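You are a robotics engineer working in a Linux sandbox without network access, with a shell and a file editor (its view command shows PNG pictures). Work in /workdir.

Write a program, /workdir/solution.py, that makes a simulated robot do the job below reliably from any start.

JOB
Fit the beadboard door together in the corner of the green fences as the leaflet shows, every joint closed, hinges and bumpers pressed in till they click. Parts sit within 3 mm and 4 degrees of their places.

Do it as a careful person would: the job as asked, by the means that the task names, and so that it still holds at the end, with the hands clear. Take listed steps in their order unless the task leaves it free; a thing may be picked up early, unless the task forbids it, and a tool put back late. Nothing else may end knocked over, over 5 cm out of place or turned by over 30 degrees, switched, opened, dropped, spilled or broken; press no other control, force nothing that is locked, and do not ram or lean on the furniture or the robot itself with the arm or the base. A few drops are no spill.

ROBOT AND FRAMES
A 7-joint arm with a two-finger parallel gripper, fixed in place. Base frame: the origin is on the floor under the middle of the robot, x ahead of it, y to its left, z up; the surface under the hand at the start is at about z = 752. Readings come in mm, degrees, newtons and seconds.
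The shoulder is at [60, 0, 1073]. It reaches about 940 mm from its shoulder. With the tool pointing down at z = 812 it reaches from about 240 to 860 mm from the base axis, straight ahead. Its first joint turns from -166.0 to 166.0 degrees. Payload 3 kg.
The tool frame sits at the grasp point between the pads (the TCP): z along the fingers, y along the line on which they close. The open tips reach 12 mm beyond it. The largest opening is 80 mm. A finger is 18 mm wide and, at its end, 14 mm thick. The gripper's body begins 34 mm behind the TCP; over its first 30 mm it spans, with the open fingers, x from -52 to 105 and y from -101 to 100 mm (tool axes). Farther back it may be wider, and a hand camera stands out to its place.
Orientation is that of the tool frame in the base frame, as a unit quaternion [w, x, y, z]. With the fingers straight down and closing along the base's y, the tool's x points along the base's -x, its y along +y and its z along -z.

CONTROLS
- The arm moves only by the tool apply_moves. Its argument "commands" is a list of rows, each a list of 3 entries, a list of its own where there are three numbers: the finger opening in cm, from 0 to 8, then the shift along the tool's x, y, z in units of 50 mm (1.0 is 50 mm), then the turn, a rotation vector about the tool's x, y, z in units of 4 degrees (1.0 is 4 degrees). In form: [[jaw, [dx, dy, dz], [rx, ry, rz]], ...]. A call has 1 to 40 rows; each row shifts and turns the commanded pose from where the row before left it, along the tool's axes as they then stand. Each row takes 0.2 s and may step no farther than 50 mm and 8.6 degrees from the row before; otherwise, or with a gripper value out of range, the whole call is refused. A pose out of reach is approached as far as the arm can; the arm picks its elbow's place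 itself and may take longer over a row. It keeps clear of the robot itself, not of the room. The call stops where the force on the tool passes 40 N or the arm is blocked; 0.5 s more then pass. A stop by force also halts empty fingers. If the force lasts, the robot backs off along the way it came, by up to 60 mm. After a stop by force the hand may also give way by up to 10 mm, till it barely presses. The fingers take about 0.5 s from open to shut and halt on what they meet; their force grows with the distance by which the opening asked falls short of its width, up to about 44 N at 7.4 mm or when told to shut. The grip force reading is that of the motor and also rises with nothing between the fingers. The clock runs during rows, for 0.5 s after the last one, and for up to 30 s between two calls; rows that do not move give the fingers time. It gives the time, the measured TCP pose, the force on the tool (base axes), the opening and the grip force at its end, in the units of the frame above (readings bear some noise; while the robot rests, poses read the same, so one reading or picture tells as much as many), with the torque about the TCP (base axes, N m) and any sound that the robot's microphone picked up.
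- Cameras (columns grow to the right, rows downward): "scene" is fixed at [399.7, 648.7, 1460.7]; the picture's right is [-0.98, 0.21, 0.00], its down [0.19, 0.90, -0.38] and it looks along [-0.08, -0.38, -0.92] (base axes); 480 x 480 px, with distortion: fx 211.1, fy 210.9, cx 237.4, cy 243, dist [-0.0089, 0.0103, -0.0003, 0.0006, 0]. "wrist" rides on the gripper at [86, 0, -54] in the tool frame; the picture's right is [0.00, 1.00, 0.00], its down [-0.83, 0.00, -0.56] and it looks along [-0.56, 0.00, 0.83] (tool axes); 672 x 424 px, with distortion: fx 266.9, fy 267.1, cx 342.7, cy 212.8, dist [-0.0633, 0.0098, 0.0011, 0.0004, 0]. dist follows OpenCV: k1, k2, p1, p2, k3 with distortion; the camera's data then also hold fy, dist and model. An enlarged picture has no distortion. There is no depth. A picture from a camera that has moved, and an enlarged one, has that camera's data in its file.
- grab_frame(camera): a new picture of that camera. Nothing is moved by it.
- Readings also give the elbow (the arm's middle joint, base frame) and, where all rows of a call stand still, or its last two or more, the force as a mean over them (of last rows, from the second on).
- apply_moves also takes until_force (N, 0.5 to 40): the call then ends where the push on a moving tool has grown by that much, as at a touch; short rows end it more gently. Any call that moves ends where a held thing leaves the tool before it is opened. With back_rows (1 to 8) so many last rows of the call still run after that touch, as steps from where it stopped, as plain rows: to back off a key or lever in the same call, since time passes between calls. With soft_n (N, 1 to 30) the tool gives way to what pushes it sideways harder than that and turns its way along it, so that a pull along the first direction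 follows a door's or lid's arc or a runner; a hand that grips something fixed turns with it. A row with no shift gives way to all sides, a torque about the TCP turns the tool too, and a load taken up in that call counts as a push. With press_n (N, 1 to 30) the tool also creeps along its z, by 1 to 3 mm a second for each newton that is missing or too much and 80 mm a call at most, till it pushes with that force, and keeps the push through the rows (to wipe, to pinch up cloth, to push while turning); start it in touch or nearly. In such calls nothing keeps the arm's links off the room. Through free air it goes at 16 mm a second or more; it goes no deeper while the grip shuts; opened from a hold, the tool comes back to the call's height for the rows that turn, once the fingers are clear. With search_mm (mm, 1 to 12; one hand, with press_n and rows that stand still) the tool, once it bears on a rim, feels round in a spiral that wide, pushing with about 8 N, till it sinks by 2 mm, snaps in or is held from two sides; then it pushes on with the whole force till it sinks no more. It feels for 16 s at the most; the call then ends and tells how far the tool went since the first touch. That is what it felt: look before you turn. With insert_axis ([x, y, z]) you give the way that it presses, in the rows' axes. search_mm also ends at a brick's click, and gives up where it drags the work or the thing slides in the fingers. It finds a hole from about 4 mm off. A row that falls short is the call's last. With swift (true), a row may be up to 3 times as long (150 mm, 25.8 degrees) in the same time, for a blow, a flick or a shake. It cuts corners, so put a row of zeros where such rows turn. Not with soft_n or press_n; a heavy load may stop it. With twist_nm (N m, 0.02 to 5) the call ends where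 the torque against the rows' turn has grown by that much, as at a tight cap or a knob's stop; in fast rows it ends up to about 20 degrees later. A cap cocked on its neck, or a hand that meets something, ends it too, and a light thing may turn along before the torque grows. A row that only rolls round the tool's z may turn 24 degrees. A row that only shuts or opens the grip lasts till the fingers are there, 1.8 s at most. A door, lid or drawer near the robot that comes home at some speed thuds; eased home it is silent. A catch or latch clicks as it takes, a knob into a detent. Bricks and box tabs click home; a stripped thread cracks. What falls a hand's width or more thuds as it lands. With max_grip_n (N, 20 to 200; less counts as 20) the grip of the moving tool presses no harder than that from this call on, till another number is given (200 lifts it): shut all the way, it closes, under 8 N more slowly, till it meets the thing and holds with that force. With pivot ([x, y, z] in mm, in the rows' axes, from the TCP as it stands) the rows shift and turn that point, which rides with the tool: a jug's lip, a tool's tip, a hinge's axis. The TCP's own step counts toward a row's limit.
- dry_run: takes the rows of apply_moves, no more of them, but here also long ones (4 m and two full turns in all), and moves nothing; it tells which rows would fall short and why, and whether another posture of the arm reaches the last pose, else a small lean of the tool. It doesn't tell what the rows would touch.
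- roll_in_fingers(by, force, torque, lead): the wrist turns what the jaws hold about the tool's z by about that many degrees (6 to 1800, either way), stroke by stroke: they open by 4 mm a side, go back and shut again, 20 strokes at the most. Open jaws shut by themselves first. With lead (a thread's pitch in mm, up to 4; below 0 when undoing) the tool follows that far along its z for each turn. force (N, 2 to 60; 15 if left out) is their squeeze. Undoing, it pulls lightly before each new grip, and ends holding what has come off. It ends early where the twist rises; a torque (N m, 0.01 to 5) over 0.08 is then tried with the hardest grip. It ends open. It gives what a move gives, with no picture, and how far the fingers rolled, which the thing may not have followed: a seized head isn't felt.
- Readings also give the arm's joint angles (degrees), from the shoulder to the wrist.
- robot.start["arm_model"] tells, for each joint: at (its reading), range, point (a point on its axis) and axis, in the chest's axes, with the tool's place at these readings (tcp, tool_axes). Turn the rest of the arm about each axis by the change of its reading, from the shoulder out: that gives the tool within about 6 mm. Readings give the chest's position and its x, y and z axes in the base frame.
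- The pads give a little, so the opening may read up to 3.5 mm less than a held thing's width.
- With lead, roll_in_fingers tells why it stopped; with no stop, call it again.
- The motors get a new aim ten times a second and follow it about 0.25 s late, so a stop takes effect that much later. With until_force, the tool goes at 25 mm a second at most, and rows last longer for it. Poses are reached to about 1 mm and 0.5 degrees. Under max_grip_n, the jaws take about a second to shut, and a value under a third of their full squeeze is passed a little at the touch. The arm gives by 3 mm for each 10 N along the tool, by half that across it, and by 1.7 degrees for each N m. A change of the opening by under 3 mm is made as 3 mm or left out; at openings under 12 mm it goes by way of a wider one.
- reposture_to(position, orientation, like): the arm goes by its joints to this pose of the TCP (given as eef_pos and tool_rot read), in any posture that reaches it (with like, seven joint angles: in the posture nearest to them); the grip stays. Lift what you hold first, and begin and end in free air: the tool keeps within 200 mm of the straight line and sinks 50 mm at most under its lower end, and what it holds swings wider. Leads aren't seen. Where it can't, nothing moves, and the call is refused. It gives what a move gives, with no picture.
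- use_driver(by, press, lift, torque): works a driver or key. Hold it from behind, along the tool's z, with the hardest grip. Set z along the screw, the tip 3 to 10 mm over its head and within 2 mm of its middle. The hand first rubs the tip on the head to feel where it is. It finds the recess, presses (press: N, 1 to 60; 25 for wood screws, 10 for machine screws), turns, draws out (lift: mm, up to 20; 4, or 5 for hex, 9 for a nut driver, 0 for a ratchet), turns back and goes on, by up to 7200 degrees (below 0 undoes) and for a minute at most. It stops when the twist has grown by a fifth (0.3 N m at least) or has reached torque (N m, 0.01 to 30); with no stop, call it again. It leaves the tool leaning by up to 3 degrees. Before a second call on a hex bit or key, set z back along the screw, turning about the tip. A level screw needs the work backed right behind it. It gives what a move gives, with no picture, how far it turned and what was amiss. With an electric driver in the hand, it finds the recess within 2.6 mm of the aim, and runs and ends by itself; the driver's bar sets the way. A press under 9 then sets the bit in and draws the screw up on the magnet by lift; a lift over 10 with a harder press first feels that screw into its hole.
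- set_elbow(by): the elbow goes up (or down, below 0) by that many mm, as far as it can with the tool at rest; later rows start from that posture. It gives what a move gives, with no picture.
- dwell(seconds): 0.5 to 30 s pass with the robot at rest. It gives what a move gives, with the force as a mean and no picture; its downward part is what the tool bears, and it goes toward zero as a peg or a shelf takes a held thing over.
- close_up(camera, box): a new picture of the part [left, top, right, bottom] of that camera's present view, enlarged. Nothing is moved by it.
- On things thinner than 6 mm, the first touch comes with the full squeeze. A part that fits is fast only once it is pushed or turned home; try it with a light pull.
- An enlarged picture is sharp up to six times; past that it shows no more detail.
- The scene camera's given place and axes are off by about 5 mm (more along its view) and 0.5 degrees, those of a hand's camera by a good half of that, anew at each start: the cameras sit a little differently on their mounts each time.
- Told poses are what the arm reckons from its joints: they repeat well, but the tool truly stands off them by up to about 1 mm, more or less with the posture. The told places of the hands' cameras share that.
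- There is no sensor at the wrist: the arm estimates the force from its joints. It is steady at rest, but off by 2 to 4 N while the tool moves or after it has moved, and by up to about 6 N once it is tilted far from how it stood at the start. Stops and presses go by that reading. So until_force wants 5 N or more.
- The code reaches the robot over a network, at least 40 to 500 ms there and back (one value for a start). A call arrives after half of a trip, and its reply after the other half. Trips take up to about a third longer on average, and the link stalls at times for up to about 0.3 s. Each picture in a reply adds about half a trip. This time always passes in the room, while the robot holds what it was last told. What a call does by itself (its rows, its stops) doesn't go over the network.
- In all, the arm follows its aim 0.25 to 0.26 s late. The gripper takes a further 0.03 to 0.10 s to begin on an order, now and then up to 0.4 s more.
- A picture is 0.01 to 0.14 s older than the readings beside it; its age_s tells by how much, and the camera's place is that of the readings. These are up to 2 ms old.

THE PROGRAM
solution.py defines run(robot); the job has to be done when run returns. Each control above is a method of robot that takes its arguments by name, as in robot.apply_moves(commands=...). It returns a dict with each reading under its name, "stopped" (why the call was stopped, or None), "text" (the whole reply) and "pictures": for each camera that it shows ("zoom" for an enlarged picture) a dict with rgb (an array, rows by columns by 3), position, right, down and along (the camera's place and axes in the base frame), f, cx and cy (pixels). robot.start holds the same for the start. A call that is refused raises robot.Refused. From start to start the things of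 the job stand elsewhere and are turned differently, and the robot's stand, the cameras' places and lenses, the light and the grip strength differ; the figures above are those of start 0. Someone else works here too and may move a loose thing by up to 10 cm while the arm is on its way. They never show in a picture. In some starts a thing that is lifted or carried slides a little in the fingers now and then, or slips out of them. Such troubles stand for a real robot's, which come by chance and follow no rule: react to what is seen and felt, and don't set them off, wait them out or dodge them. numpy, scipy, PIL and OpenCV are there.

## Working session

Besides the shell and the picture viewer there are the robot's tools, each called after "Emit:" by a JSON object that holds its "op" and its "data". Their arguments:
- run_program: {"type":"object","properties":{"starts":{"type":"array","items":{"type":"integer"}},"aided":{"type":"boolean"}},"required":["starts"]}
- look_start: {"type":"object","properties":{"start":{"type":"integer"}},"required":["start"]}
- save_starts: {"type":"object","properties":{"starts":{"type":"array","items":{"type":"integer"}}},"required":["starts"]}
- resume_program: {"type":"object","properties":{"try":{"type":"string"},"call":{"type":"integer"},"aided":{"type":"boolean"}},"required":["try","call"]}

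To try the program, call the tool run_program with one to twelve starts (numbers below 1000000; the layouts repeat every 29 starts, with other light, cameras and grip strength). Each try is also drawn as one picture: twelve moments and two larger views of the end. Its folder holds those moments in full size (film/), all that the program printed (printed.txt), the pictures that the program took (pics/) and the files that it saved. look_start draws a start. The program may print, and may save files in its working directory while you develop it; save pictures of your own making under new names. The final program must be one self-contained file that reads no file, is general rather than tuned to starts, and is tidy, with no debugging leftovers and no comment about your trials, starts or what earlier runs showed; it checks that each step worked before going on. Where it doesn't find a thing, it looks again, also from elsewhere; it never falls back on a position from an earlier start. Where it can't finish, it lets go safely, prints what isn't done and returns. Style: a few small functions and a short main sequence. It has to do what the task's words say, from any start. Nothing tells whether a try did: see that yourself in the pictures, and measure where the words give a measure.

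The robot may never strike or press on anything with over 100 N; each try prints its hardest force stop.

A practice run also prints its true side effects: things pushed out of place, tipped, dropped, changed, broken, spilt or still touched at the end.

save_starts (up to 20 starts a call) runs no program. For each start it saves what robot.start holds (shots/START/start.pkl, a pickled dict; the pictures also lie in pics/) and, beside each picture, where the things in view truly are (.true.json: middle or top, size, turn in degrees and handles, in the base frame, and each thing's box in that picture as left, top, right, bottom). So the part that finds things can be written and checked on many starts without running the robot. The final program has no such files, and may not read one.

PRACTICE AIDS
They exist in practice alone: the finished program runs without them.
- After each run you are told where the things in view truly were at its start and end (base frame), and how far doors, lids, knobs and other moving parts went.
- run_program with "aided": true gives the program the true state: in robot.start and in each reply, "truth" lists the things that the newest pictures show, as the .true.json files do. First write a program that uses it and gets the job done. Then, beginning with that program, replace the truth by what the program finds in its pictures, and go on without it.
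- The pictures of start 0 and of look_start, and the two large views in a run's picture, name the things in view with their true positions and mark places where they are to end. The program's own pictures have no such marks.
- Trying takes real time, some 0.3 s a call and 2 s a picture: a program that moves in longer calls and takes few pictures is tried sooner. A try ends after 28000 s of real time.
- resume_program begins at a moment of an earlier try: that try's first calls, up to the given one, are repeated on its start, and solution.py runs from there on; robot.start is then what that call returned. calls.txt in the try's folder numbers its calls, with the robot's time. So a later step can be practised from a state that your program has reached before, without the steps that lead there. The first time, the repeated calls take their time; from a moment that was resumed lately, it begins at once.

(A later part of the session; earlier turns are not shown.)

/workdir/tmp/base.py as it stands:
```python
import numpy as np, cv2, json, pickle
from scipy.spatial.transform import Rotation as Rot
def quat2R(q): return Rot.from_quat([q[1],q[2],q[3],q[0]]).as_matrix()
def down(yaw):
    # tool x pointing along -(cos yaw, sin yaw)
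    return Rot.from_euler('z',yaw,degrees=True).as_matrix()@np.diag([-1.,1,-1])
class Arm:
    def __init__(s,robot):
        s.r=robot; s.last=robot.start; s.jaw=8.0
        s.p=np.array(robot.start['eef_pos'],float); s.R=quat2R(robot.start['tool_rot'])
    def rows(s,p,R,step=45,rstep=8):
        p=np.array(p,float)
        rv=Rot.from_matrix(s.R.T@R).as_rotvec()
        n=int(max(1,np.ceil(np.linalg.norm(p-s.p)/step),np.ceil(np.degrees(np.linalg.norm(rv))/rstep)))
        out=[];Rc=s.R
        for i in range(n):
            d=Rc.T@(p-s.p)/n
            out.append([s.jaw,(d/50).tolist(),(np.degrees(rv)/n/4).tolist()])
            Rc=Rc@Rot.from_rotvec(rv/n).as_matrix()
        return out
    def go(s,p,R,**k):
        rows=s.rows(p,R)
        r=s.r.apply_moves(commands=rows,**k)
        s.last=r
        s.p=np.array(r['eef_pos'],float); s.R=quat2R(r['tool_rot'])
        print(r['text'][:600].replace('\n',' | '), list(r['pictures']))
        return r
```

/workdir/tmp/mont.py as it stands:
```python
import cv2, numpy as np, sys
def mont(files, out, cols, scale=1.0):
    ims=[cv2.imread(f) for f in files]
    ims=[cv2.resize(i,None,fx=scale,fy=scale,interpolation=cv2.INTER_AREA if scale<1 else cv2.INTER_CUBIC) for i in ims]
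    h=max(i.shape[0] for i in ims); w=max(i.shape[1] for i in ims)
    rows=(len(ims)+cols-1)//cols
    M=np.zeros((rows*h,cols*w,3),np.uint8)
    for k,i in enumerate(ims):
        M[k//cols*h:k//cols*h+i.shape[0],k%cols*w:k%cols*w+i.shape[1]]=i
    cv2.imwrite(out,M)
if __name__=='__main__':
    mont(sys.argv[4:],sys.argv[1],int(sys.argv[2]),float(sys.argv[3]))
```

View /workdir/tmp/m1.png

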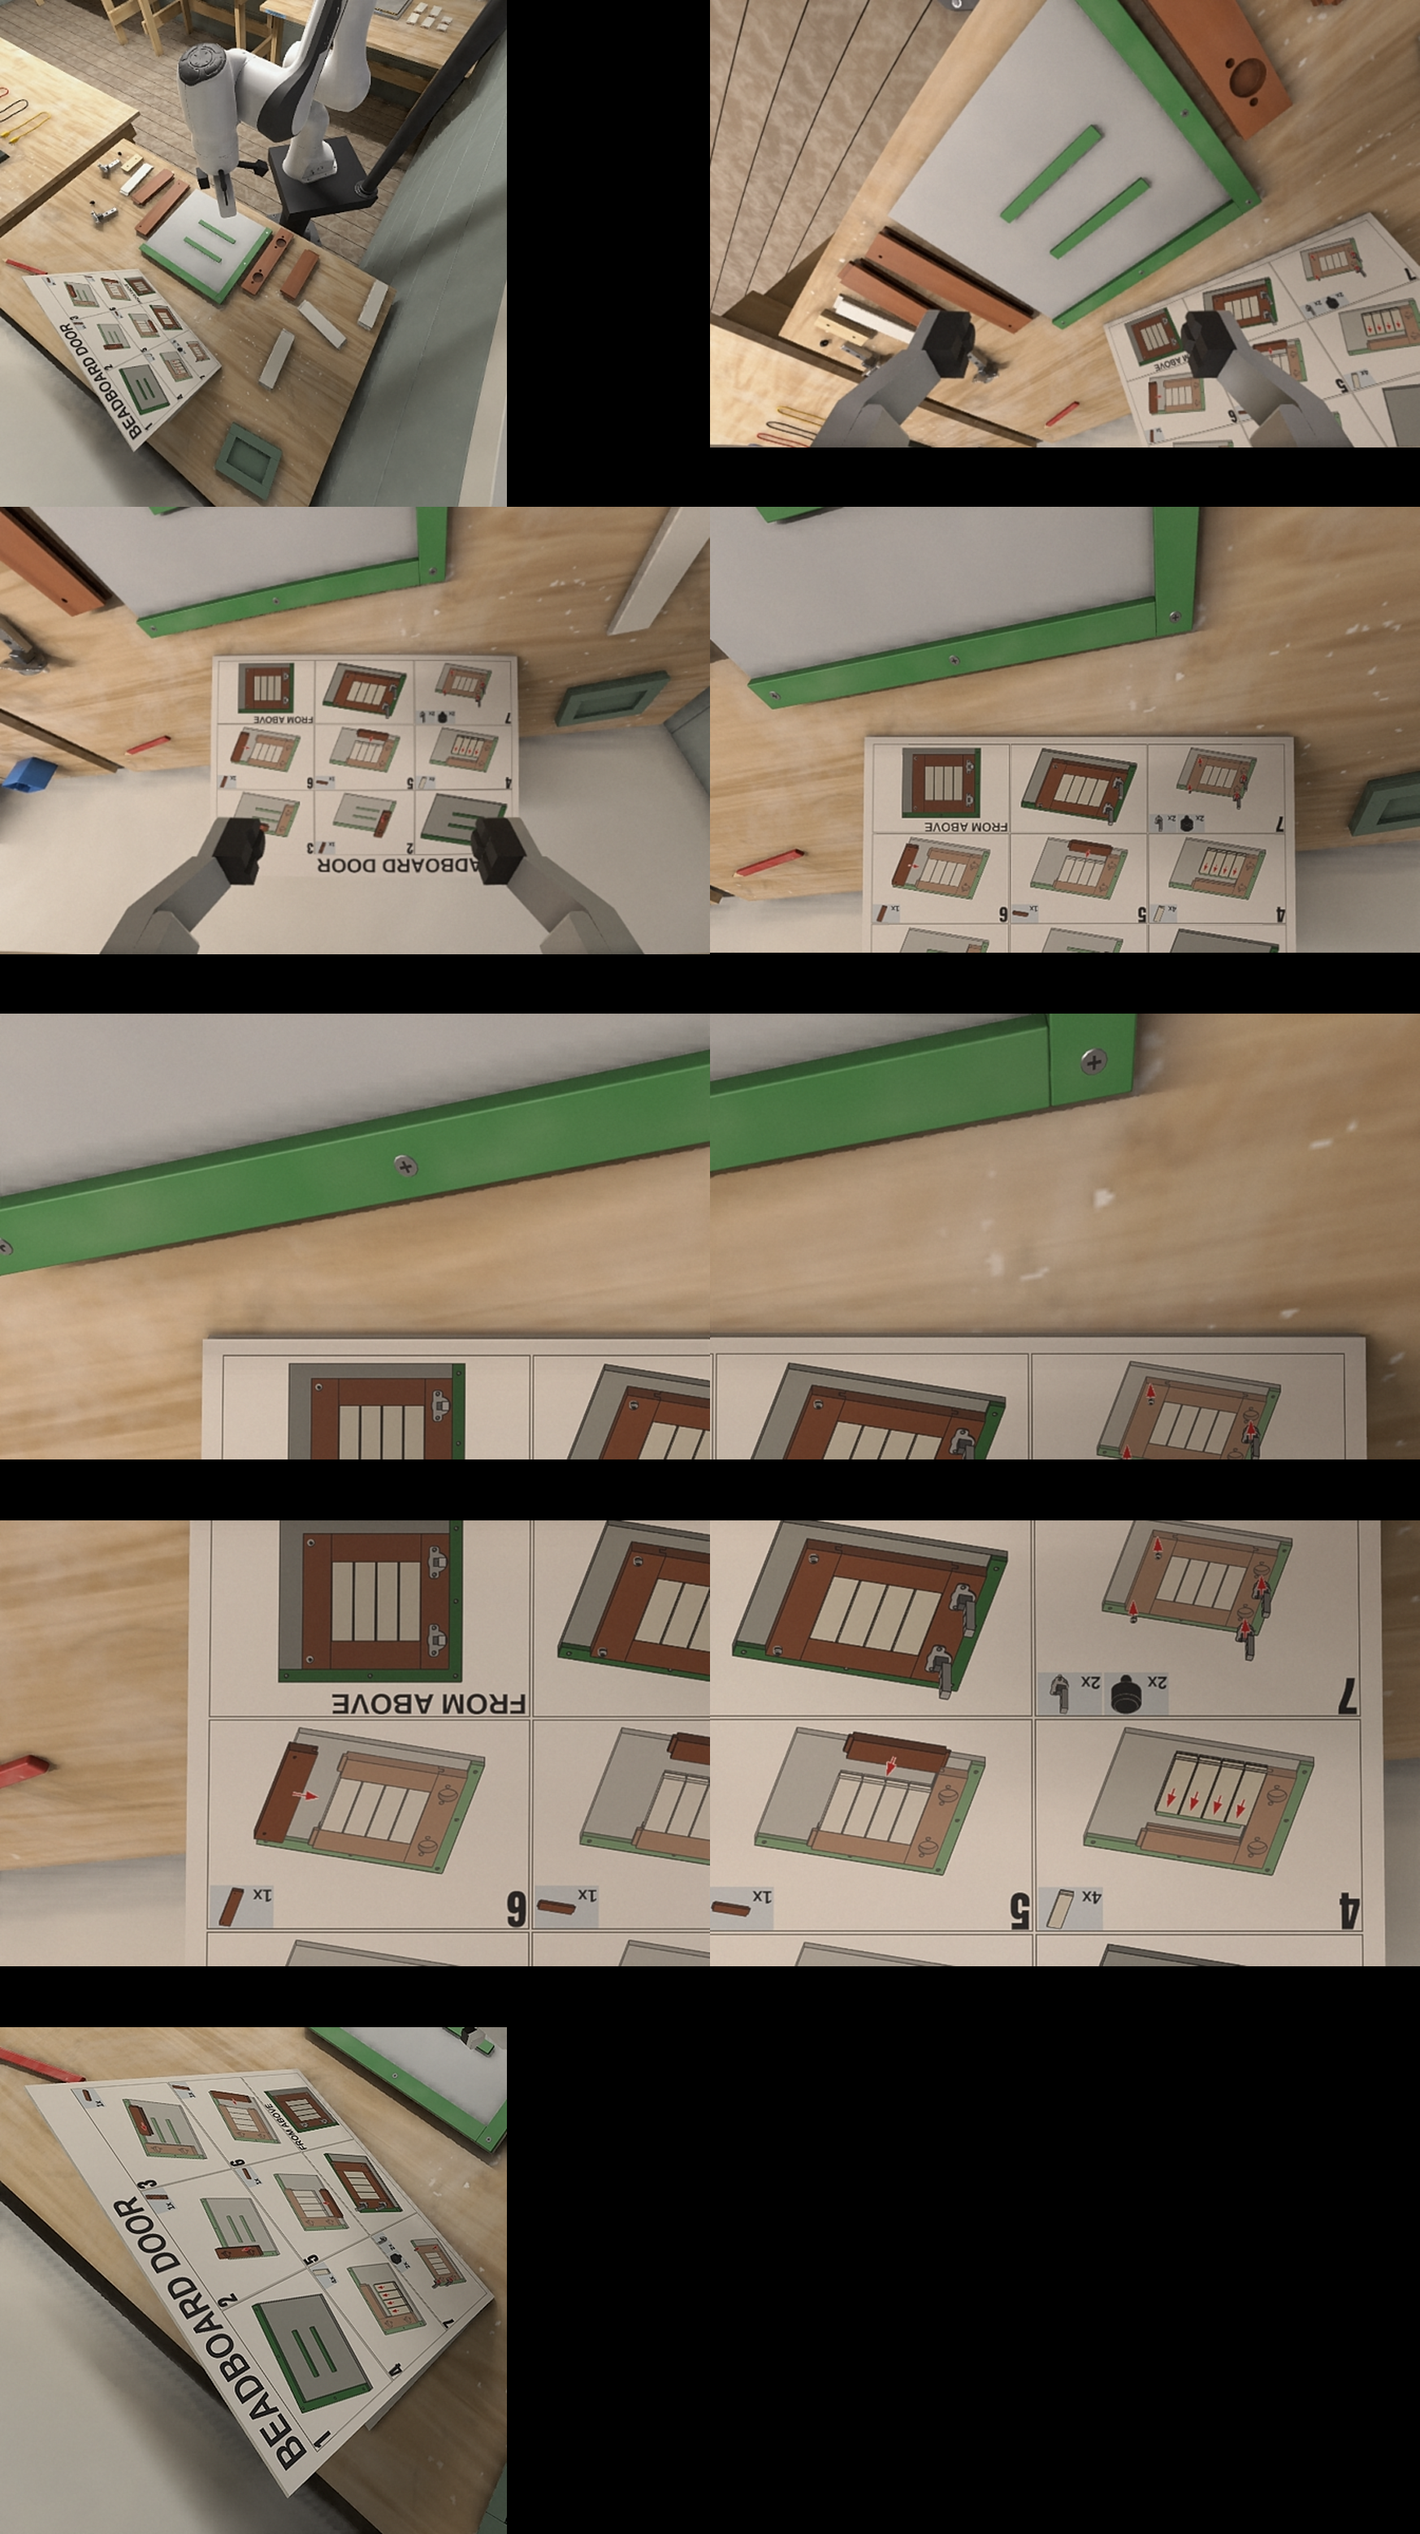

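```bash
cd /workdir; cat >> tmp/base.py <<'E'
def proj(pic,P):
    P=np.atleast_2d(np.array(P,float))-pic['position']
    x=P@pic['right']/(P@pic['along']); y=P@pic['down']/(P@pic['along'])
    if 'dist' in pic:
        k1,k2,p1,p2,k3=pic['dist']; r2=x*x+y*y; k=1+k1*r2+k2*r2*r2+k3*r2**3
        x,y=x*k+2*p1*x*y+p2*(r2+2*x*x), y*k+p1*(r2+2*y*y)+2*p2*x*y
    return np.c_[pic['f']*x+pic['cx'],pic.get('fy',pic['f'])*y+pic['cy']]
CAM=np.array([86,0,-54.]); ALONG=np.array([-.56,0,.83])
def look(a,target,yaw,dist,pitch=0,ang=25):
    R=down(yaw)@Rot.from_euler('y',pitch,degrees=True).as_matrix()
    d=np.array([-np.sin(np.radians(ang)),0,np.cos(np.radians(ang))])
    p=np.array(target,float)-R@(d*dist+CAM)
    return a.go(p,R)
def zoom(a,target,half):
    pic=a.r.grab_frame(camera='wrist')['pictures']['wrist']
    u,v=proj(pic,target)[0]; d=(np.array(target)-pic['position'])@pic['along']
    h=max(56,half*267/d)
    box=[u-h,v-h*.63,u+h,v+h*.63]
    return a.r.close_up(camera='wrist',box=[float(max(0,box[0])),float(max(0,box[1])),float(min(672,box[2])),float(min(424,box[3]))])
E
cat tmp/base.py > solution.py; cat >> solution.py <<'E'
def run(robot):
    a=Arm(robot)
    a.go([400,280,1050],down(0))
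    R=down(34)@Rot.from_euler('y',-35,degrees=True).as_matrix()
    r=a.go([520,440,1010],R)
    r=robot.grab_frame(camera='wrist')
    for box in ([170,90,350,203],[330,90,510,203],[170,180,350,293],[330,180,510,293]):
        r=robot.close_up(camera='wrist',box=box)
    a.go([400,280,1000],down(0))
    # hinge stile from its side
    for t,yaw,half in (([286,387,749],135,150),([330,430,749],135,60),([195,455,749],135,110),([230,490,749],135,50),([175,625,746],122,100),([332,691,746],50,100),([290,640,746],50,40)):
        look(a,t,yaw,200,pitch=0,ang=35); zoom(a,t,half)
    a.go([400,280,1000],down(0))
    for t,yaw,half in (([625,96,749],-45,150),([659,-7,749],-45,110),([837,89,758],0,60),([837,89,758],-70,60),([826,-149,758],0,60),([826,-149,758],-70,60),([780,-170,746],-20,70)):
        look(a,t,yaw,200,pitch=0,ang=35); zoom(a,t,half)
E
```

```text
(no output)
```

Emit:
{"op": "run_program", "data": {"starts": [0], "aided": true}}

```text
start 0: the program ran to its end; ended at 42 s after 51 calls; force stops 0; side effects: none; picture: runs/005_start0/film.png
truly, at the start (base frame, mm): hinge stile middle [286.0, 387.0, 749.0], turned -45.0 degrees; closing stile middle [625.0, 96.0, 749.0], turned 138.0 degrees; door rail middle [195.0, 455.0, 749.0], turned -44.0 degrees; door rail middle [659.0, -7.0, 749.0], turned 131.0 degrees; beadboard slat middle [175.0, 625.0, 746.0], turned -148.0 degrees; beadboard slat middle [725.0, -64.0, 746.0], turned -40.0 degrees; beadboard slat middle [332.0, 691.0, 746.0], turned 140.0 degrees; beadboard slat middle [-7.0, 600.0, 746.0], turned -44.0 degrees; press-in hinge middle [826.0, -149.0, 758.0], turned -141.0 degrees; press-in hinge middle [837.0, 89.0, 758.0], turned -154.0 degrees; door bumper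 middle [795.0, -215.0, 746.0], turned 113.0 degrees; door leaflet middle [690.0, 557.0, 873.0], turned -56.0 degrees
truly, at the end (base frame, mm): hinge stile middle [286.0, 387.0, 749.0], turned -45.0 degrees; closing stile middle [625.0, 96.0, 749.0], turned 138.0 degrees; door rail middle [195.0, 455.0, 749.0], turned -44.0 degrees; door rail middle [659.0, -7.0, 749.0], turned 131.0 degrees; beadboard slat middle [175.0, 625.0, 746.0], turned -148.0 degrees; beadboard slat middle [725.0, -64.0, 746.0], turned -40.0 degrees; beadboard slat middle [332.0, 691.0, 746.0], turned 140.0 degrees; beadboard slat middle [-7.0, 600.0, 746.0], turned -44.0 degrees; press-in hinge middle [826.0, -149.0, 758.0], turned -141.0 degrees; press-in hinge middle [837.0, 89.0, 758.0], turned -154.0 degrees; door bumper middle [897.0, 18.0, 746.0], turned 2.0 degrees; door bumper middle [795.0, -215.0, 746.0], turned 113.0 degrees; bumper holder middle [741.0, -147.0, 748.0], turned 45.0 degrees
 38.6, 29.6] | elbow: [256.9, 84.1, 1320.1] | joints allow a turn about the tool's z of: [110.0, -290.0] | chest position: [-0.0, -0.3, 1072.8] | chest axes: [[1.0, -0.0001, 0.0], [0.0001, 1.0, 0.0], [0.0, 0.0, 1.0]] []
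time_s: 30.5 | eef_pos: [807.8, 89.3, 868.5] | tool_rot: [0.001, -0.003, 1.0, -0.003] | contact_force: [-0.1, 0.1, 0.8] | ft_torque: [0.03, 0.23, -0.12] | gripper_width: 80.0 | grip_force: 0.2 | joint angles: [21.6, 52.8, -21.7, 71.3, 19.6, 59.4, -2.6] | elbow: [348.2, 81.0, 1202.9] | joints allow a turn about the tool's z of: [130.0, -230.0] | chest position: [-0.1, -0.3, 1072.8] | chest axes: [[1.0, 0.0, 0.0001], [0.0, 1.0, 0.0001], [-0.0001, -0.0001, 1.0]] []
time_s: 34.0 | eef_pos: [827.7, 115.4, 867.6] | tool_rot: [0.0, 0.574, 0.819, 0.001] | contact_force: [0.0, 0.6, 0.2] | ft_torque: [0.19, 0.02, 0.08] | gripper_width: 80.0 | grip_force: 0.1 | joint angles: [25.6, 60.8, -30.0, 59.9, 28.7, 65.8, 67.4] | elbow: [358.0, 96.9, 1165.0] | joints allow a turn about the tool's z of: [50.0, -300.0] | chest position: [-0.0, -0.2, 1072.8] | chest axes: [[1.0, 0.0, 0.0], [0.0, 1.0, 0.0], [0.0, 0.0, 1.0]] []
time_s: 36.9 | eef_pos: [796.8, -148.6, 867.2] | tool_rot: [0.0, -0.001, 1.0, 0.005] | contact_force: [1.1, 1.6, 0.8] | ft_torque: [-0.21, 0.11, 0.02] | gripper_width: 80.0 | grip_force: 0.0 | joint angles: [4.2, 53.0, -23.2, 71.6, 22.1, 59.7, -21.9] | elbow: [359.8, -11.0, 1202.8] | joints allow a turn about the tool's z of: [150.0, -210.0] | chest position: [-0.0, -0.1, 1072.8] | chest axes: [[1.0, 0.0, 0.0], [0.0, 1.0, 0.0], [0.0, 0.0, 1.0]] []
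time_s: 39.7 | eef_pos: [815.8, -122.3, 867.1] | tool_rot: [0.002, 0.576, 0.817, -0.002] | contact_force: [0.3, 0.0, 0.5] | ft_torque: [-0.13, 0.05, 0.0] | gripper_width: 80.0 | grip_force: 0.1 | joint angles: [10.7, 58.8, -32.5, 65.0, 30.3, 64.0, 48.5] | elbow: [369.2, 14.0, 1177.1] | joints allow a turn about the tool's z of: [70.0, -280.0] | chest position: [-0.0, -0.2, 1072.8] | chest axes: [[1.0, 0.0, 0.0], [0.0, 1.0, 0.0], [0.0, 0.0, 1.0]] []
time_s: 42.1 | eef_pos: [753.5, -160.9, 855.7] | tool_rot: [-0.001, 0.171, 0.985, 0.001] | contact_force: [1.9, 0.9, 1.0] | ft_torque: [-0.04, 0.1, 0.29] | gripper_width: 80.0 | grip_force: 0.1 | joint angles: [8.0, 47.1, -26.8, 85.8, 24.6, 53.1, -6.7] | elbow: [343.9, 3.0, 1234.1] | joints allow a turn about the tool's z of: [140.0, -240.0] | chest position: [-0.1, -0.2, 1072.8] | chest axes: [[1.0, 0.0, 0.0001], [0.0, 1.0, 0.0], [-0.0001, 0.0, 1.0]] []
```

```bash
cd /workdir; python3 - <<'E'
import cv2,glob,sys
sys.path.insert(0,'tmp')
from mont import mont
f=sorted(glob.glob('runs/005_start0/pics/*zoom.png'))
mont(f[:4],'tmp/m1.png',2,1); cv2.imwrite('tmp/m1.png',cv2.imread('tmp/m1.png')[::-1,::-1])
mont(f[4:11],'tmp/m2.png',2,1)
mont(f[11:],'tmp/m3.png',2,1)
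E
```

```text
(no output)
```

View /workdir/tmp/m1.png

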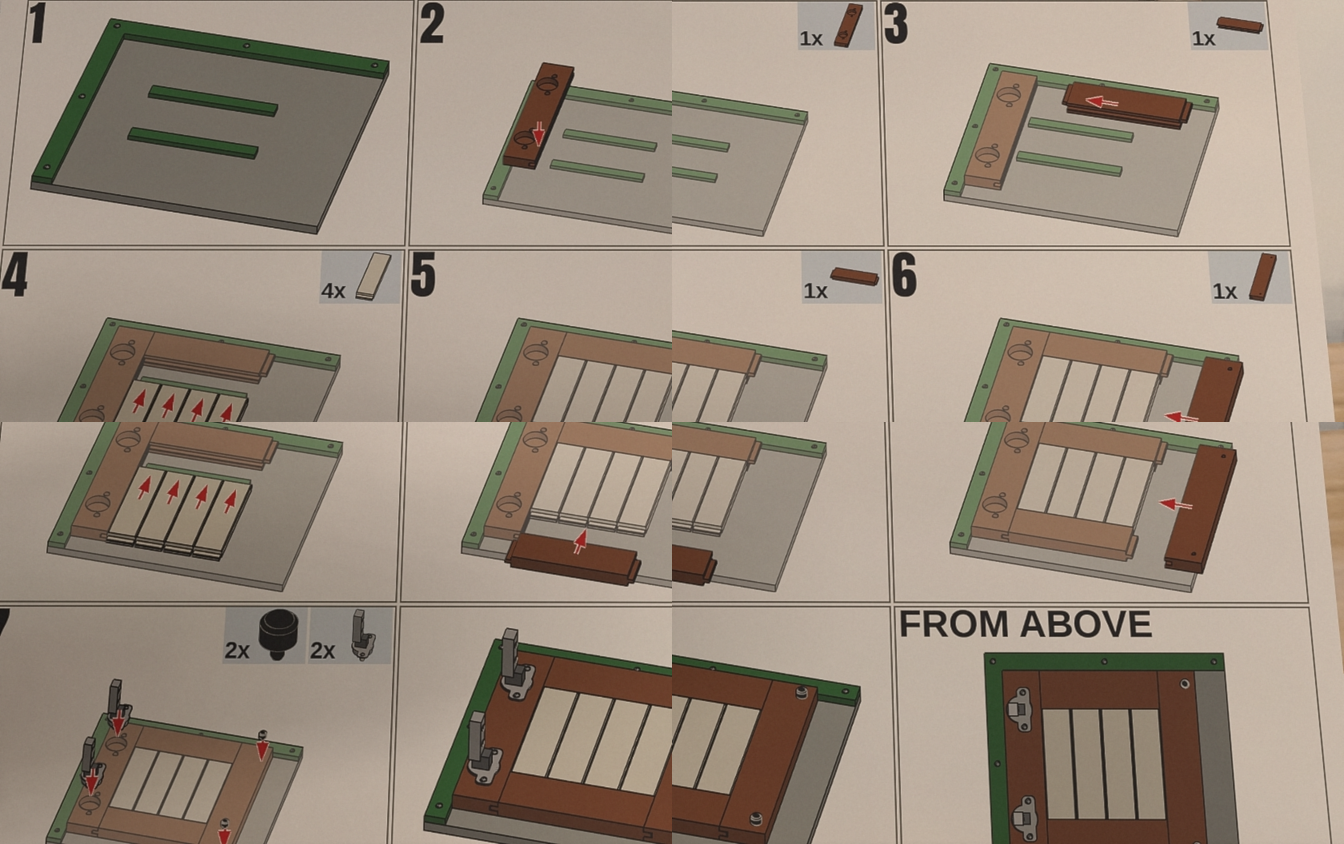

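View /workdir/tmp/m2.png

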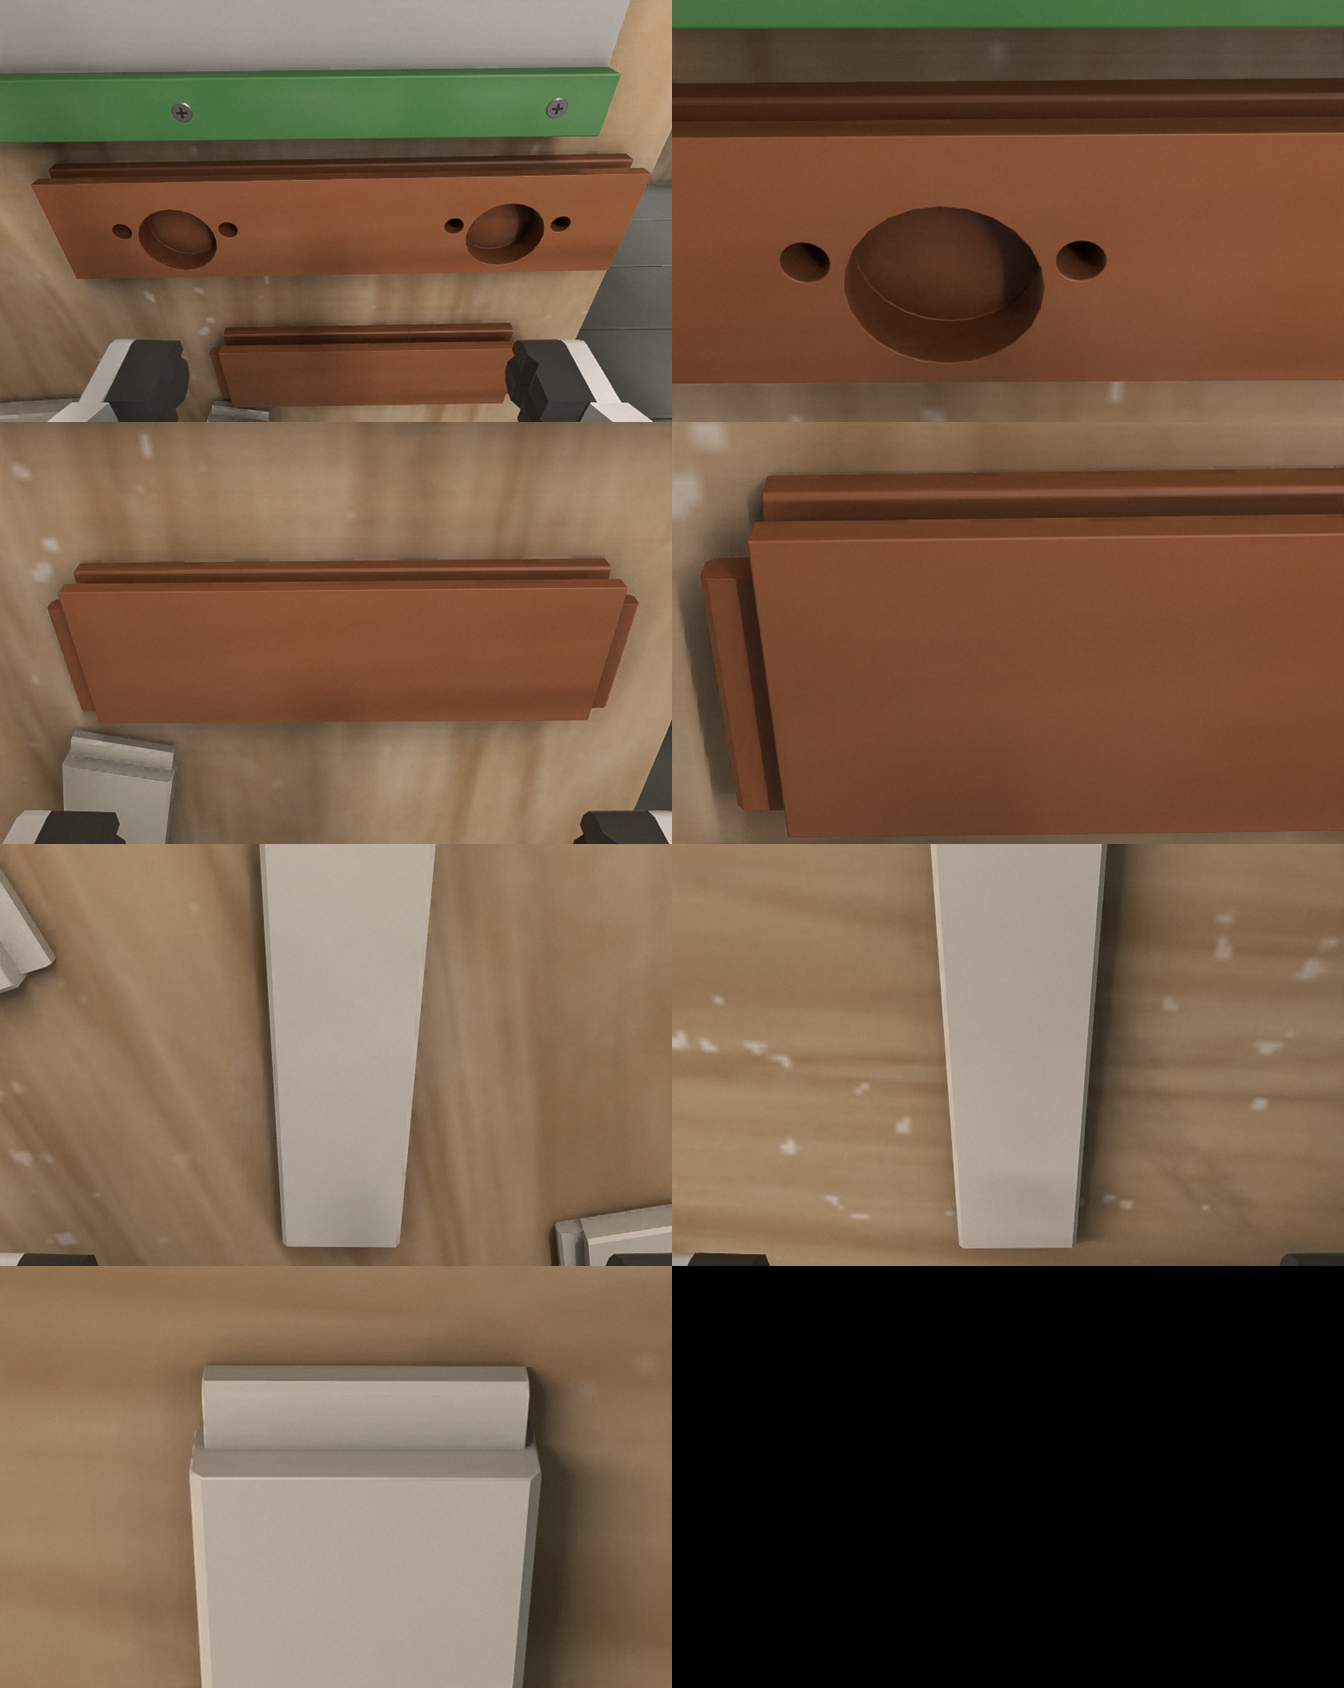

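View /workdir/tmp/m3.png

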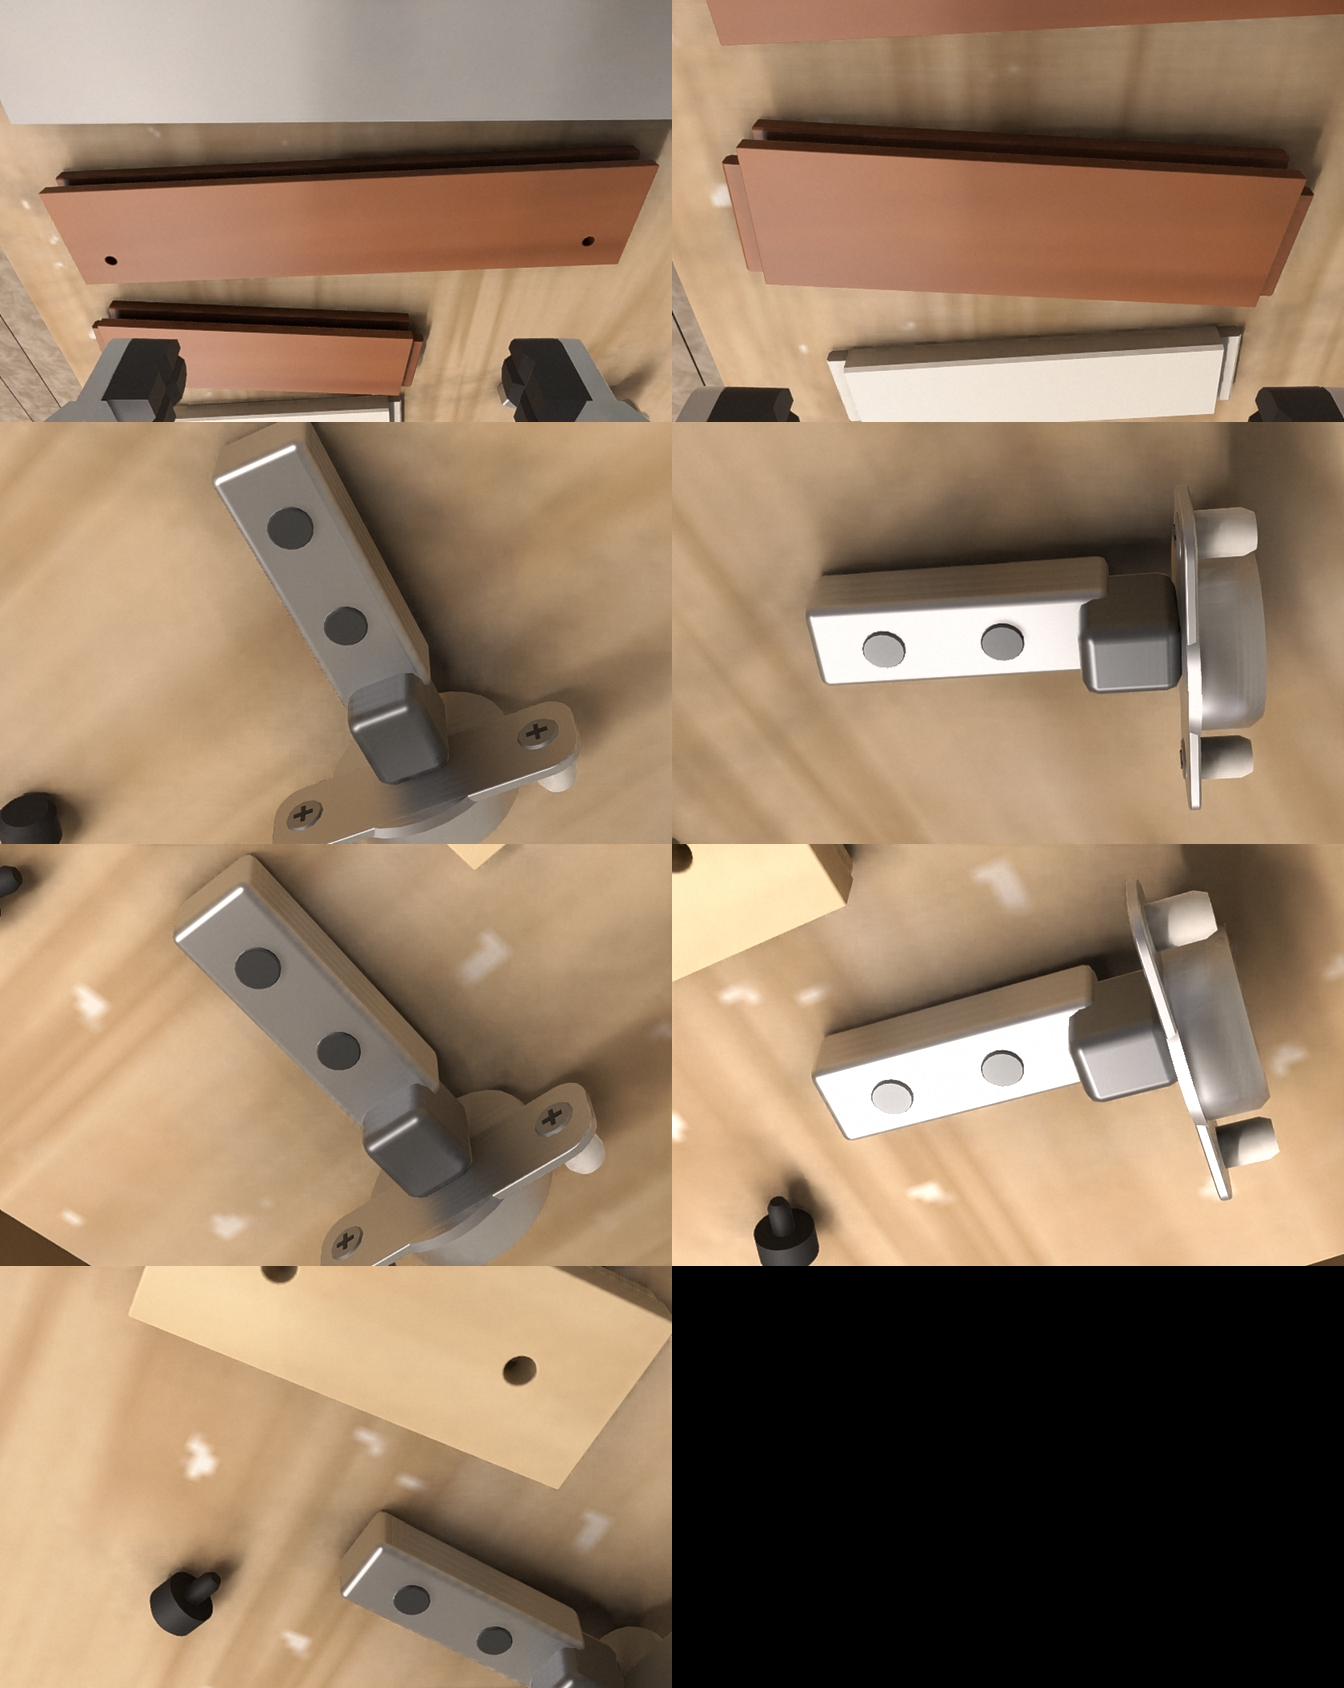

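```bash
cd /workdir; python3 - <<'E'
import json,pickle,numpy as np
for s in range(29):
    t=json.load(open(f'/workdir/shots/{s}/pics/000_scene.true.json'))['things']+json.load(open(f'/workdir/shots/{s}/pics/000_wrist.true.json'))['things']
    seen=[];o=[]
    for x in t:
        k=(x['name'],x['centre'])
        if k in seen: continue
        seen.append(k)
        if x['name'] in('press-in hinge','door bumper') :
            o.append(f"{x['name'].split()[1][0]}({x['centre'][0]:.0f},{x['centre'][1]:.0f},{x['centre'][2]:.0f} y{x['yaw']:.0f} t{x['tilt']})")
        elif x['tilt']!=0: o.append('!!'+str(x))
    print(s,' '.join(o))
names={}
for s in range(29):
    for c in('scene','wrist'):
        for x in json.load(open(f'/workdir/shots/{s}/pics/000_{c}.true.json'))['things']:
            names.setdefault(x['name'],set()).add((tuple(x['size']),tuple(x['foot_top_z']),tuple(x.keys())[6:]))
print(names)
E
```

```text
0 h(826,-149,758 y-141 t92) h(837,89,758 y-154 t92) b(795,-215,746 y113 t90)
1 h(765,44,758 y157 t92) h(722,-74,758 y-104 t92) b(525,242,746 y-134 t90) b(752,184,746 y-112 t90)
2 h(854,-124,758 y-45 t92) h(910,15,758 y-154 t92) b(799,-157,746 y-171 t90) b(779,323,746 y177 t90)
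3 h(784,237,758 y82 t92) h(778,91,758 y120 t92) b(672,56,746 y-89 t90) b(632,-18,746 y-135 t90)
4 h(880,183,758 y-66 t92) h(787,123,758 y18 t92) b(766,-154,746 y45 t90) b(631,-120,746 y10 t90)
5 h(727,-63,758 y-161 t92) h(845,184,758 y-29 t92) b(476,129,746 y-68 t90) b(686,258,746 y133 t90)
6 h(745,-19,758 y-85 t92) h(818,167,758 y143 t92) b(730,165,746 y-44 t90) b(738,117,746 y-55 t90)
7 h(681,-113,758 y118 t92) h(666,401,758 y142 t92) b(796,280,746 y-166 t90)
8 h(880,-19,758 y-71 t92) h(888,212,758 y70 t92) b(562,5,746 y-134 t90) b(753,-142,746 y51 t90)
9 h(863,-26,758 y45 t92) h(887,195,758 y35 t92) b(540,42,746 y-62 t90) b(834,141,746 y-70 t90)
10 h(870,174,758 y106 t92) h(638,-60,758 y159 t92) b(781,-75,746 y-122 t90) b(820,-84,746 y7 t90)
11 h(459,-512,758 y-20 t92) h(631,-176,758 y-134 t92) b(748,-336,746 y-59 t90) b(678,-252,746 y169 t90)
12 h(592,38,758 y-79 t92) h(682,223,758 y-126 t92) b(679,81,746 y59 t90) b(659,122,746 y165 t90)
13 h(768,-150,758 y112 t92) h(832,51,758 y-132 t92) b(630,-135,746 y-51 t90)
14 h(897,181,758 y-18 t92) h(761,291,758 y-119 t92) b(854,336,746 y55 t90) b(821,91,746 y85 t90)
15 h(830,-71,758 y-83 t92) h(882,283,758 y128 t92) b(881,87,746 y-104 t90) b(636,-114,746 y-64 t90)
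16 h(830,49,758 y52 t92) h(716,224,758 y162 t92) b(863,188,746 y-88 t90) b(825,140,746 y76 t90)
17 h(817,-44,758 y140 t92) h(881,187,758 y140 t92) b(796,51,746 y-106 t90) b(814,215,746 y-147 t90)
18 h(865,22,758 y32 t92) h(828,180,758 y-171 t92) b(513,55,746 y2 t90) b(790,-127,746 y42 t90)
19 h(850,-60,758 y-157 t92) h(806,256,758 y-48 t92) b(795,-163,746 y-164 t90) b(861,-188,746 y154 t90)
20 h(731,-58,758 y97 t92) h(801,122,758 y84 t92) b(772,347,746 y-89 t90) b(768,20,746 y9 t90)
21 h(749,28,758 y165 t92) h(808,170,758 y-127 t92) b(378,109,746 y-11 t90) b(771,370,746 y-86 t90)
22 h(568,-449,758 y-40 t92) h(721,-250,758 y49 t92)
23 h(766,12,758 y-52 t92) h(828,289,758 y-27 t92) b(455,106,746 y-85 t90) b(497,21,746 y126 t90)
24 h(824,250,758 y35 t92) h(918,144,758 y21 t92) b(656,-81,746 y64 t90) b(914,-137,746 y68 t90)
25 h(751,89,758 y-15 t92) h(729,365,758 y105 t92)
26 h(828,203,758 y102 t92) h(847,55,758 y145 t92) b(773,3,746 y-103 t90) b(882,113,746 y-75 t90)
27 h(848,59,758 y-83 t92) h(801,315,758 y-82 t92) b(888,179,746 y142 t90)
28 h(818,238,758 y-96 t92) h(660,349,758 y-64 t92) b(590,185,746 y-66 t90) b(730,-202,746 y2 t90)
{'hinge stile': {((54.0, 260.0, 19.0), (740.0, 759.0), ()), ((54.0, 260.0, 19.0), (740.0, 759.0), ('box',))}, 'closing stile': {((54.0, 260.0, 19.0), (740.0, 759.0), ('box',))}, 'door rail': {((54.0, 190.0, 19.0), (740.0, 759.0), ()), ((54.0, 190.0, 19.0), (740.0, 759.0), ('box',))}, 'beadboard slat': {((43.0, 169.0, 13.0), (740.0, 752.0), ()), ((43.0, 169.0, 13.0), (740.0, 752.0), ('box',))}, 'press-in hinge': {((38.0, 62.0, 81.0), (737.0, 778.0), ()), ((38.0, 62.0, 81.0), (737.0, 778.0), ('box',))}, 'door bumper': {((13.0, 13.0, 16.0), (740.0, 753.0), ()), ((13.0, 13.0, 16.0), (740.0, 753.0), ('box',)), ((13.0, 13.0, 16.0), (738.0, 754.0),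 ()), ((13.0, 13.0, 16.0), (738.0, 754.0), ('box',))}, 'door leaflet': {((420.0, 193.0, 265.0), (740.0, 1005.0), ('box',))}, 'bumper holder': {((90.0, 40.0, 16.0), (740.0, 756.0), ('box',))}}
```

```bash
cd /workdir; cat tmp/base.py > solution.py; cat >> solution.py <<'E'
def run(robot):
    a=Arm(robot)
    pic=robot.start['pictures']['scene']
    print(pic['position'],pic['along'])
    # show the hand to the scene camera, its y axis along the view ray
    P=np.array([480,-80,1000.])
    v=P+[0,0,50]-pic['position']; v/=np.linalg.norm(v)
    y=v; z=np.array([0,0,-1.]); z-=y*(y@z); z/=np.linalg.norm(z); x=np.cross(y,z)
    R=np.c_[x,y,z]
    a.jaw=1.3
    r=a.go(P,R)
    u,w=proj(pic,P-R[:,2]*70)[0]
    robot.close_up(camera='scene',box=[u-80,w-80,u+80,w+80])
    u,w=proj(pic,P-R[:,2]*20)[0]
    robot.close_up(camera='scene',box=[u-40,w-40,u+40,w+40])
    robot.close_up(camera='wrist',box=[242,280,442,424])
    R2=R@Rot.from_euler('z',90,degrees=True).as_matrix()
    a.jaw=4
    r=a.go(P,R2)
    u,w=proj(pic,P-R[:,2]*70)[0]
    robot.close_up(camera='scene',box=[u-80,w-80,u+80,w+80])
    u,w=proj(pic,P-R[:,2]*20)[0]
    robot.close_up(camera='scene',box=[u-40,w-40,u+40,w+40])
    robot.close_up(camera='wrist',box=[242,280,442,424])
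E
```

```text
(no output)
```

Emit:
{"op": "run_program", "data": {"starts": [10], "aided": true}}

```text
start 10: the program ran to its end; ended at 6 s after 8 calls; force stops 0; side effects: none; picture: runs/006_start10/film.png
truly, at the start (base frame, mm): hinge stile middle [281.0, 404.0, 749.0], turned -46.0 degrees; closing stile middle [648.0, 100.0, 749.0], turned 130.0 degrees; door rail middle [227.0, 475.0, 749.0], turned -50.0 degrees; door rail middle [743.0, 58.0, 749.0], turned 128.0 degrees; beadboard slat middle [364.0, 610.0, 746.0], turned 68.0 degrees; beadboard slat middle [887.0, 4.0, 746.0], turned -121.0 degrees; beadboard slat middle [178.0, 691.0, 746.0], turned -106.0 degrees; beadboard slat middle [101.0, 522.0, 746.0], turned 151.0 degrees; press-in hinge middle [870.0, 174.0, 758.0], turned 106.0 degrees; press-in hinge middle [638.0, -60.0, 758.0], turned 159.0 degrees; door bumper middle [781.0, -75.0, 746.0], turned -122.0 degrees; door bumper middle [820.0, -84.0, 746.0], turned 7.0 degrees; bumper holder middle [741.0, -147.0, 748.0], turned 45.0 degrees
truly, at the end (base frame, mm): hinge stile middle [281.0, 404.0, 749.0], turned -46.0 degrees; closing stile middle [648.0, 100.0, 749.0], turned 130.0 degrees; door rail middle [227.0, 475.0, 749.0], turned -50.0 degrees; door rail middle [743.0, 58.0, 749.0], turned 128.0 degrees; beadboard slat middle [364.0, 610.0, 746.0], turned 68.0 degrees; beadboard slat middle [887.0, 4.0, 746.0], turned -121.0 degrees; beadboard slat middle [178.0, 691.0, 746.0], turned -106.0 degrees; beadboard slat middle [101.0, 522.0, 746.0], turned 151.0 degrees; press-in hinge middle [870.0, 174.0, 758.0], turned 106.0 degrees; press-in hinge middle [638.0, -60.0, 758.0], turned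 159.0 degrees; bumper holder middle [741.0, -147.0, 748.0], turned 45.0 degrees
[ 400.7 -497.7 1301.4] [ 0.1939  0.6495 -0.7352]
time_s: 1.6 | eef_pos: [480.2, -79.9, 1000.2] | tool_rot: [-0.024, 0.09, 0.96, -0.265] | contact_force: [-0.9, 0.8, 0.5] | ft_torque: [-0.04, -0.13, 0.07] | gripper_width: 13.5 | grip_force: 0.1 | joint angles: [-13.4, -11.7, 12.8, 143.8, -33.3, 57.9, 30.4] | elbow: [79.1, 13.8, 1399.1] | joints allow a turn about the tool's z of: [90.0, -240.0] | chest position: [0.1, 0.3, 1072.9] | chest axes: [[1.0, 0.0, 0.0], [0.0, 1.0, -0.0002], [0.0, 0.0002, 1.0]] []
time_s: 5.3 | eef_pos: [479.9, -79.9, 1000.1] | tool_rot: [0.168, 0.744, 0.614, -0.201] | contact_force: [-1.1, -0.9, 0.2] | ft_torque: [0.01, -0.13, -0.01] | gripper_width: 40.5 | grip_force: 0.1 | joint angles: [-20.1, -12.2, 19.2, 144.0, -31.4, 57.0, 119.1] | elbow: [77.9, 22.0, 1398.2] | joints allow a turn about the tool's z of: [0.0, -330.0] | chest position: [0.1, 0.1, 1072.9] | chest axes: [[1.0, 0.0, 0.0], [0.0, 1.0, 0.0], [0.0, 0.0, 1.0]] []
```

```bash
cd /workdir; python3 tmp/mont.py tmp/m1.png 3 1 runs/006_start10/pics/*zoom.png; cat runs/006_start10/pics/*zoom.json
```

```text
{"position": [400.7, -497.7, 1301.4], "right": [0.9582, -0.2861, 0.0], "down": [-0.2104, -0.7045, -0.6778], "along": [0.1939, 0.6495, -0.7352], "f": 542.1, "cx": 292.7, "cy": 432.6, "age_s": 0.076}{"position": [400.7, -497.7, 1301.4], "right": [0.9582, -0.2861, 0.0], "down": [-0.2104, -0.7045, -0.6778], "along": [0.1939, 0.6495, -0.7352], "f": 1083.0, "cx": 336.1, "cy": 511.6, "age_s": 0.086}{"position": [400.6, -36.5, 1047.4], "right": [0.1585, 0.8455, -0.51], "down": [0.8645, 0.1307, 0.4854], "along": [0.477, -0.5178, -0.7101], "f": 735.6, "cx": 338.3, "cy": -185.8, "age_s": 0.053}{"position": [400.7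, -497.7, 1301.4], "right": [0.9582, -0.2861, 0.0], "down": [-0.2104, -0.7045, -0.6778], "along": [0.1939, 0.6495, -0.7352], "f": 542.1, "cx": 292.7, "cy": 432.6, "age_s": 0.062}{"position": [400.7, -497.7, 1301.4], "right": [0.9582, -0.2861, 0.0], "down": [-0.2104, -0.7045, -0.6778], "along": [0.1939, 0.6495, -0.7352], "f": 1083.0, "cx": 336.1, "cy": 511.6, "age_s": 0.102}{"position": [498.9, 20.6, 1003.8], "right": [0.9827, -0.185, 0.0], "down": [-0.0795, -0.4219, 0.9032], "along": [-0.167, -0.8876, -0.4293], "f": 735.6, "cx": 338.3, "cy": -185.8, "age_s": 0.036}
```

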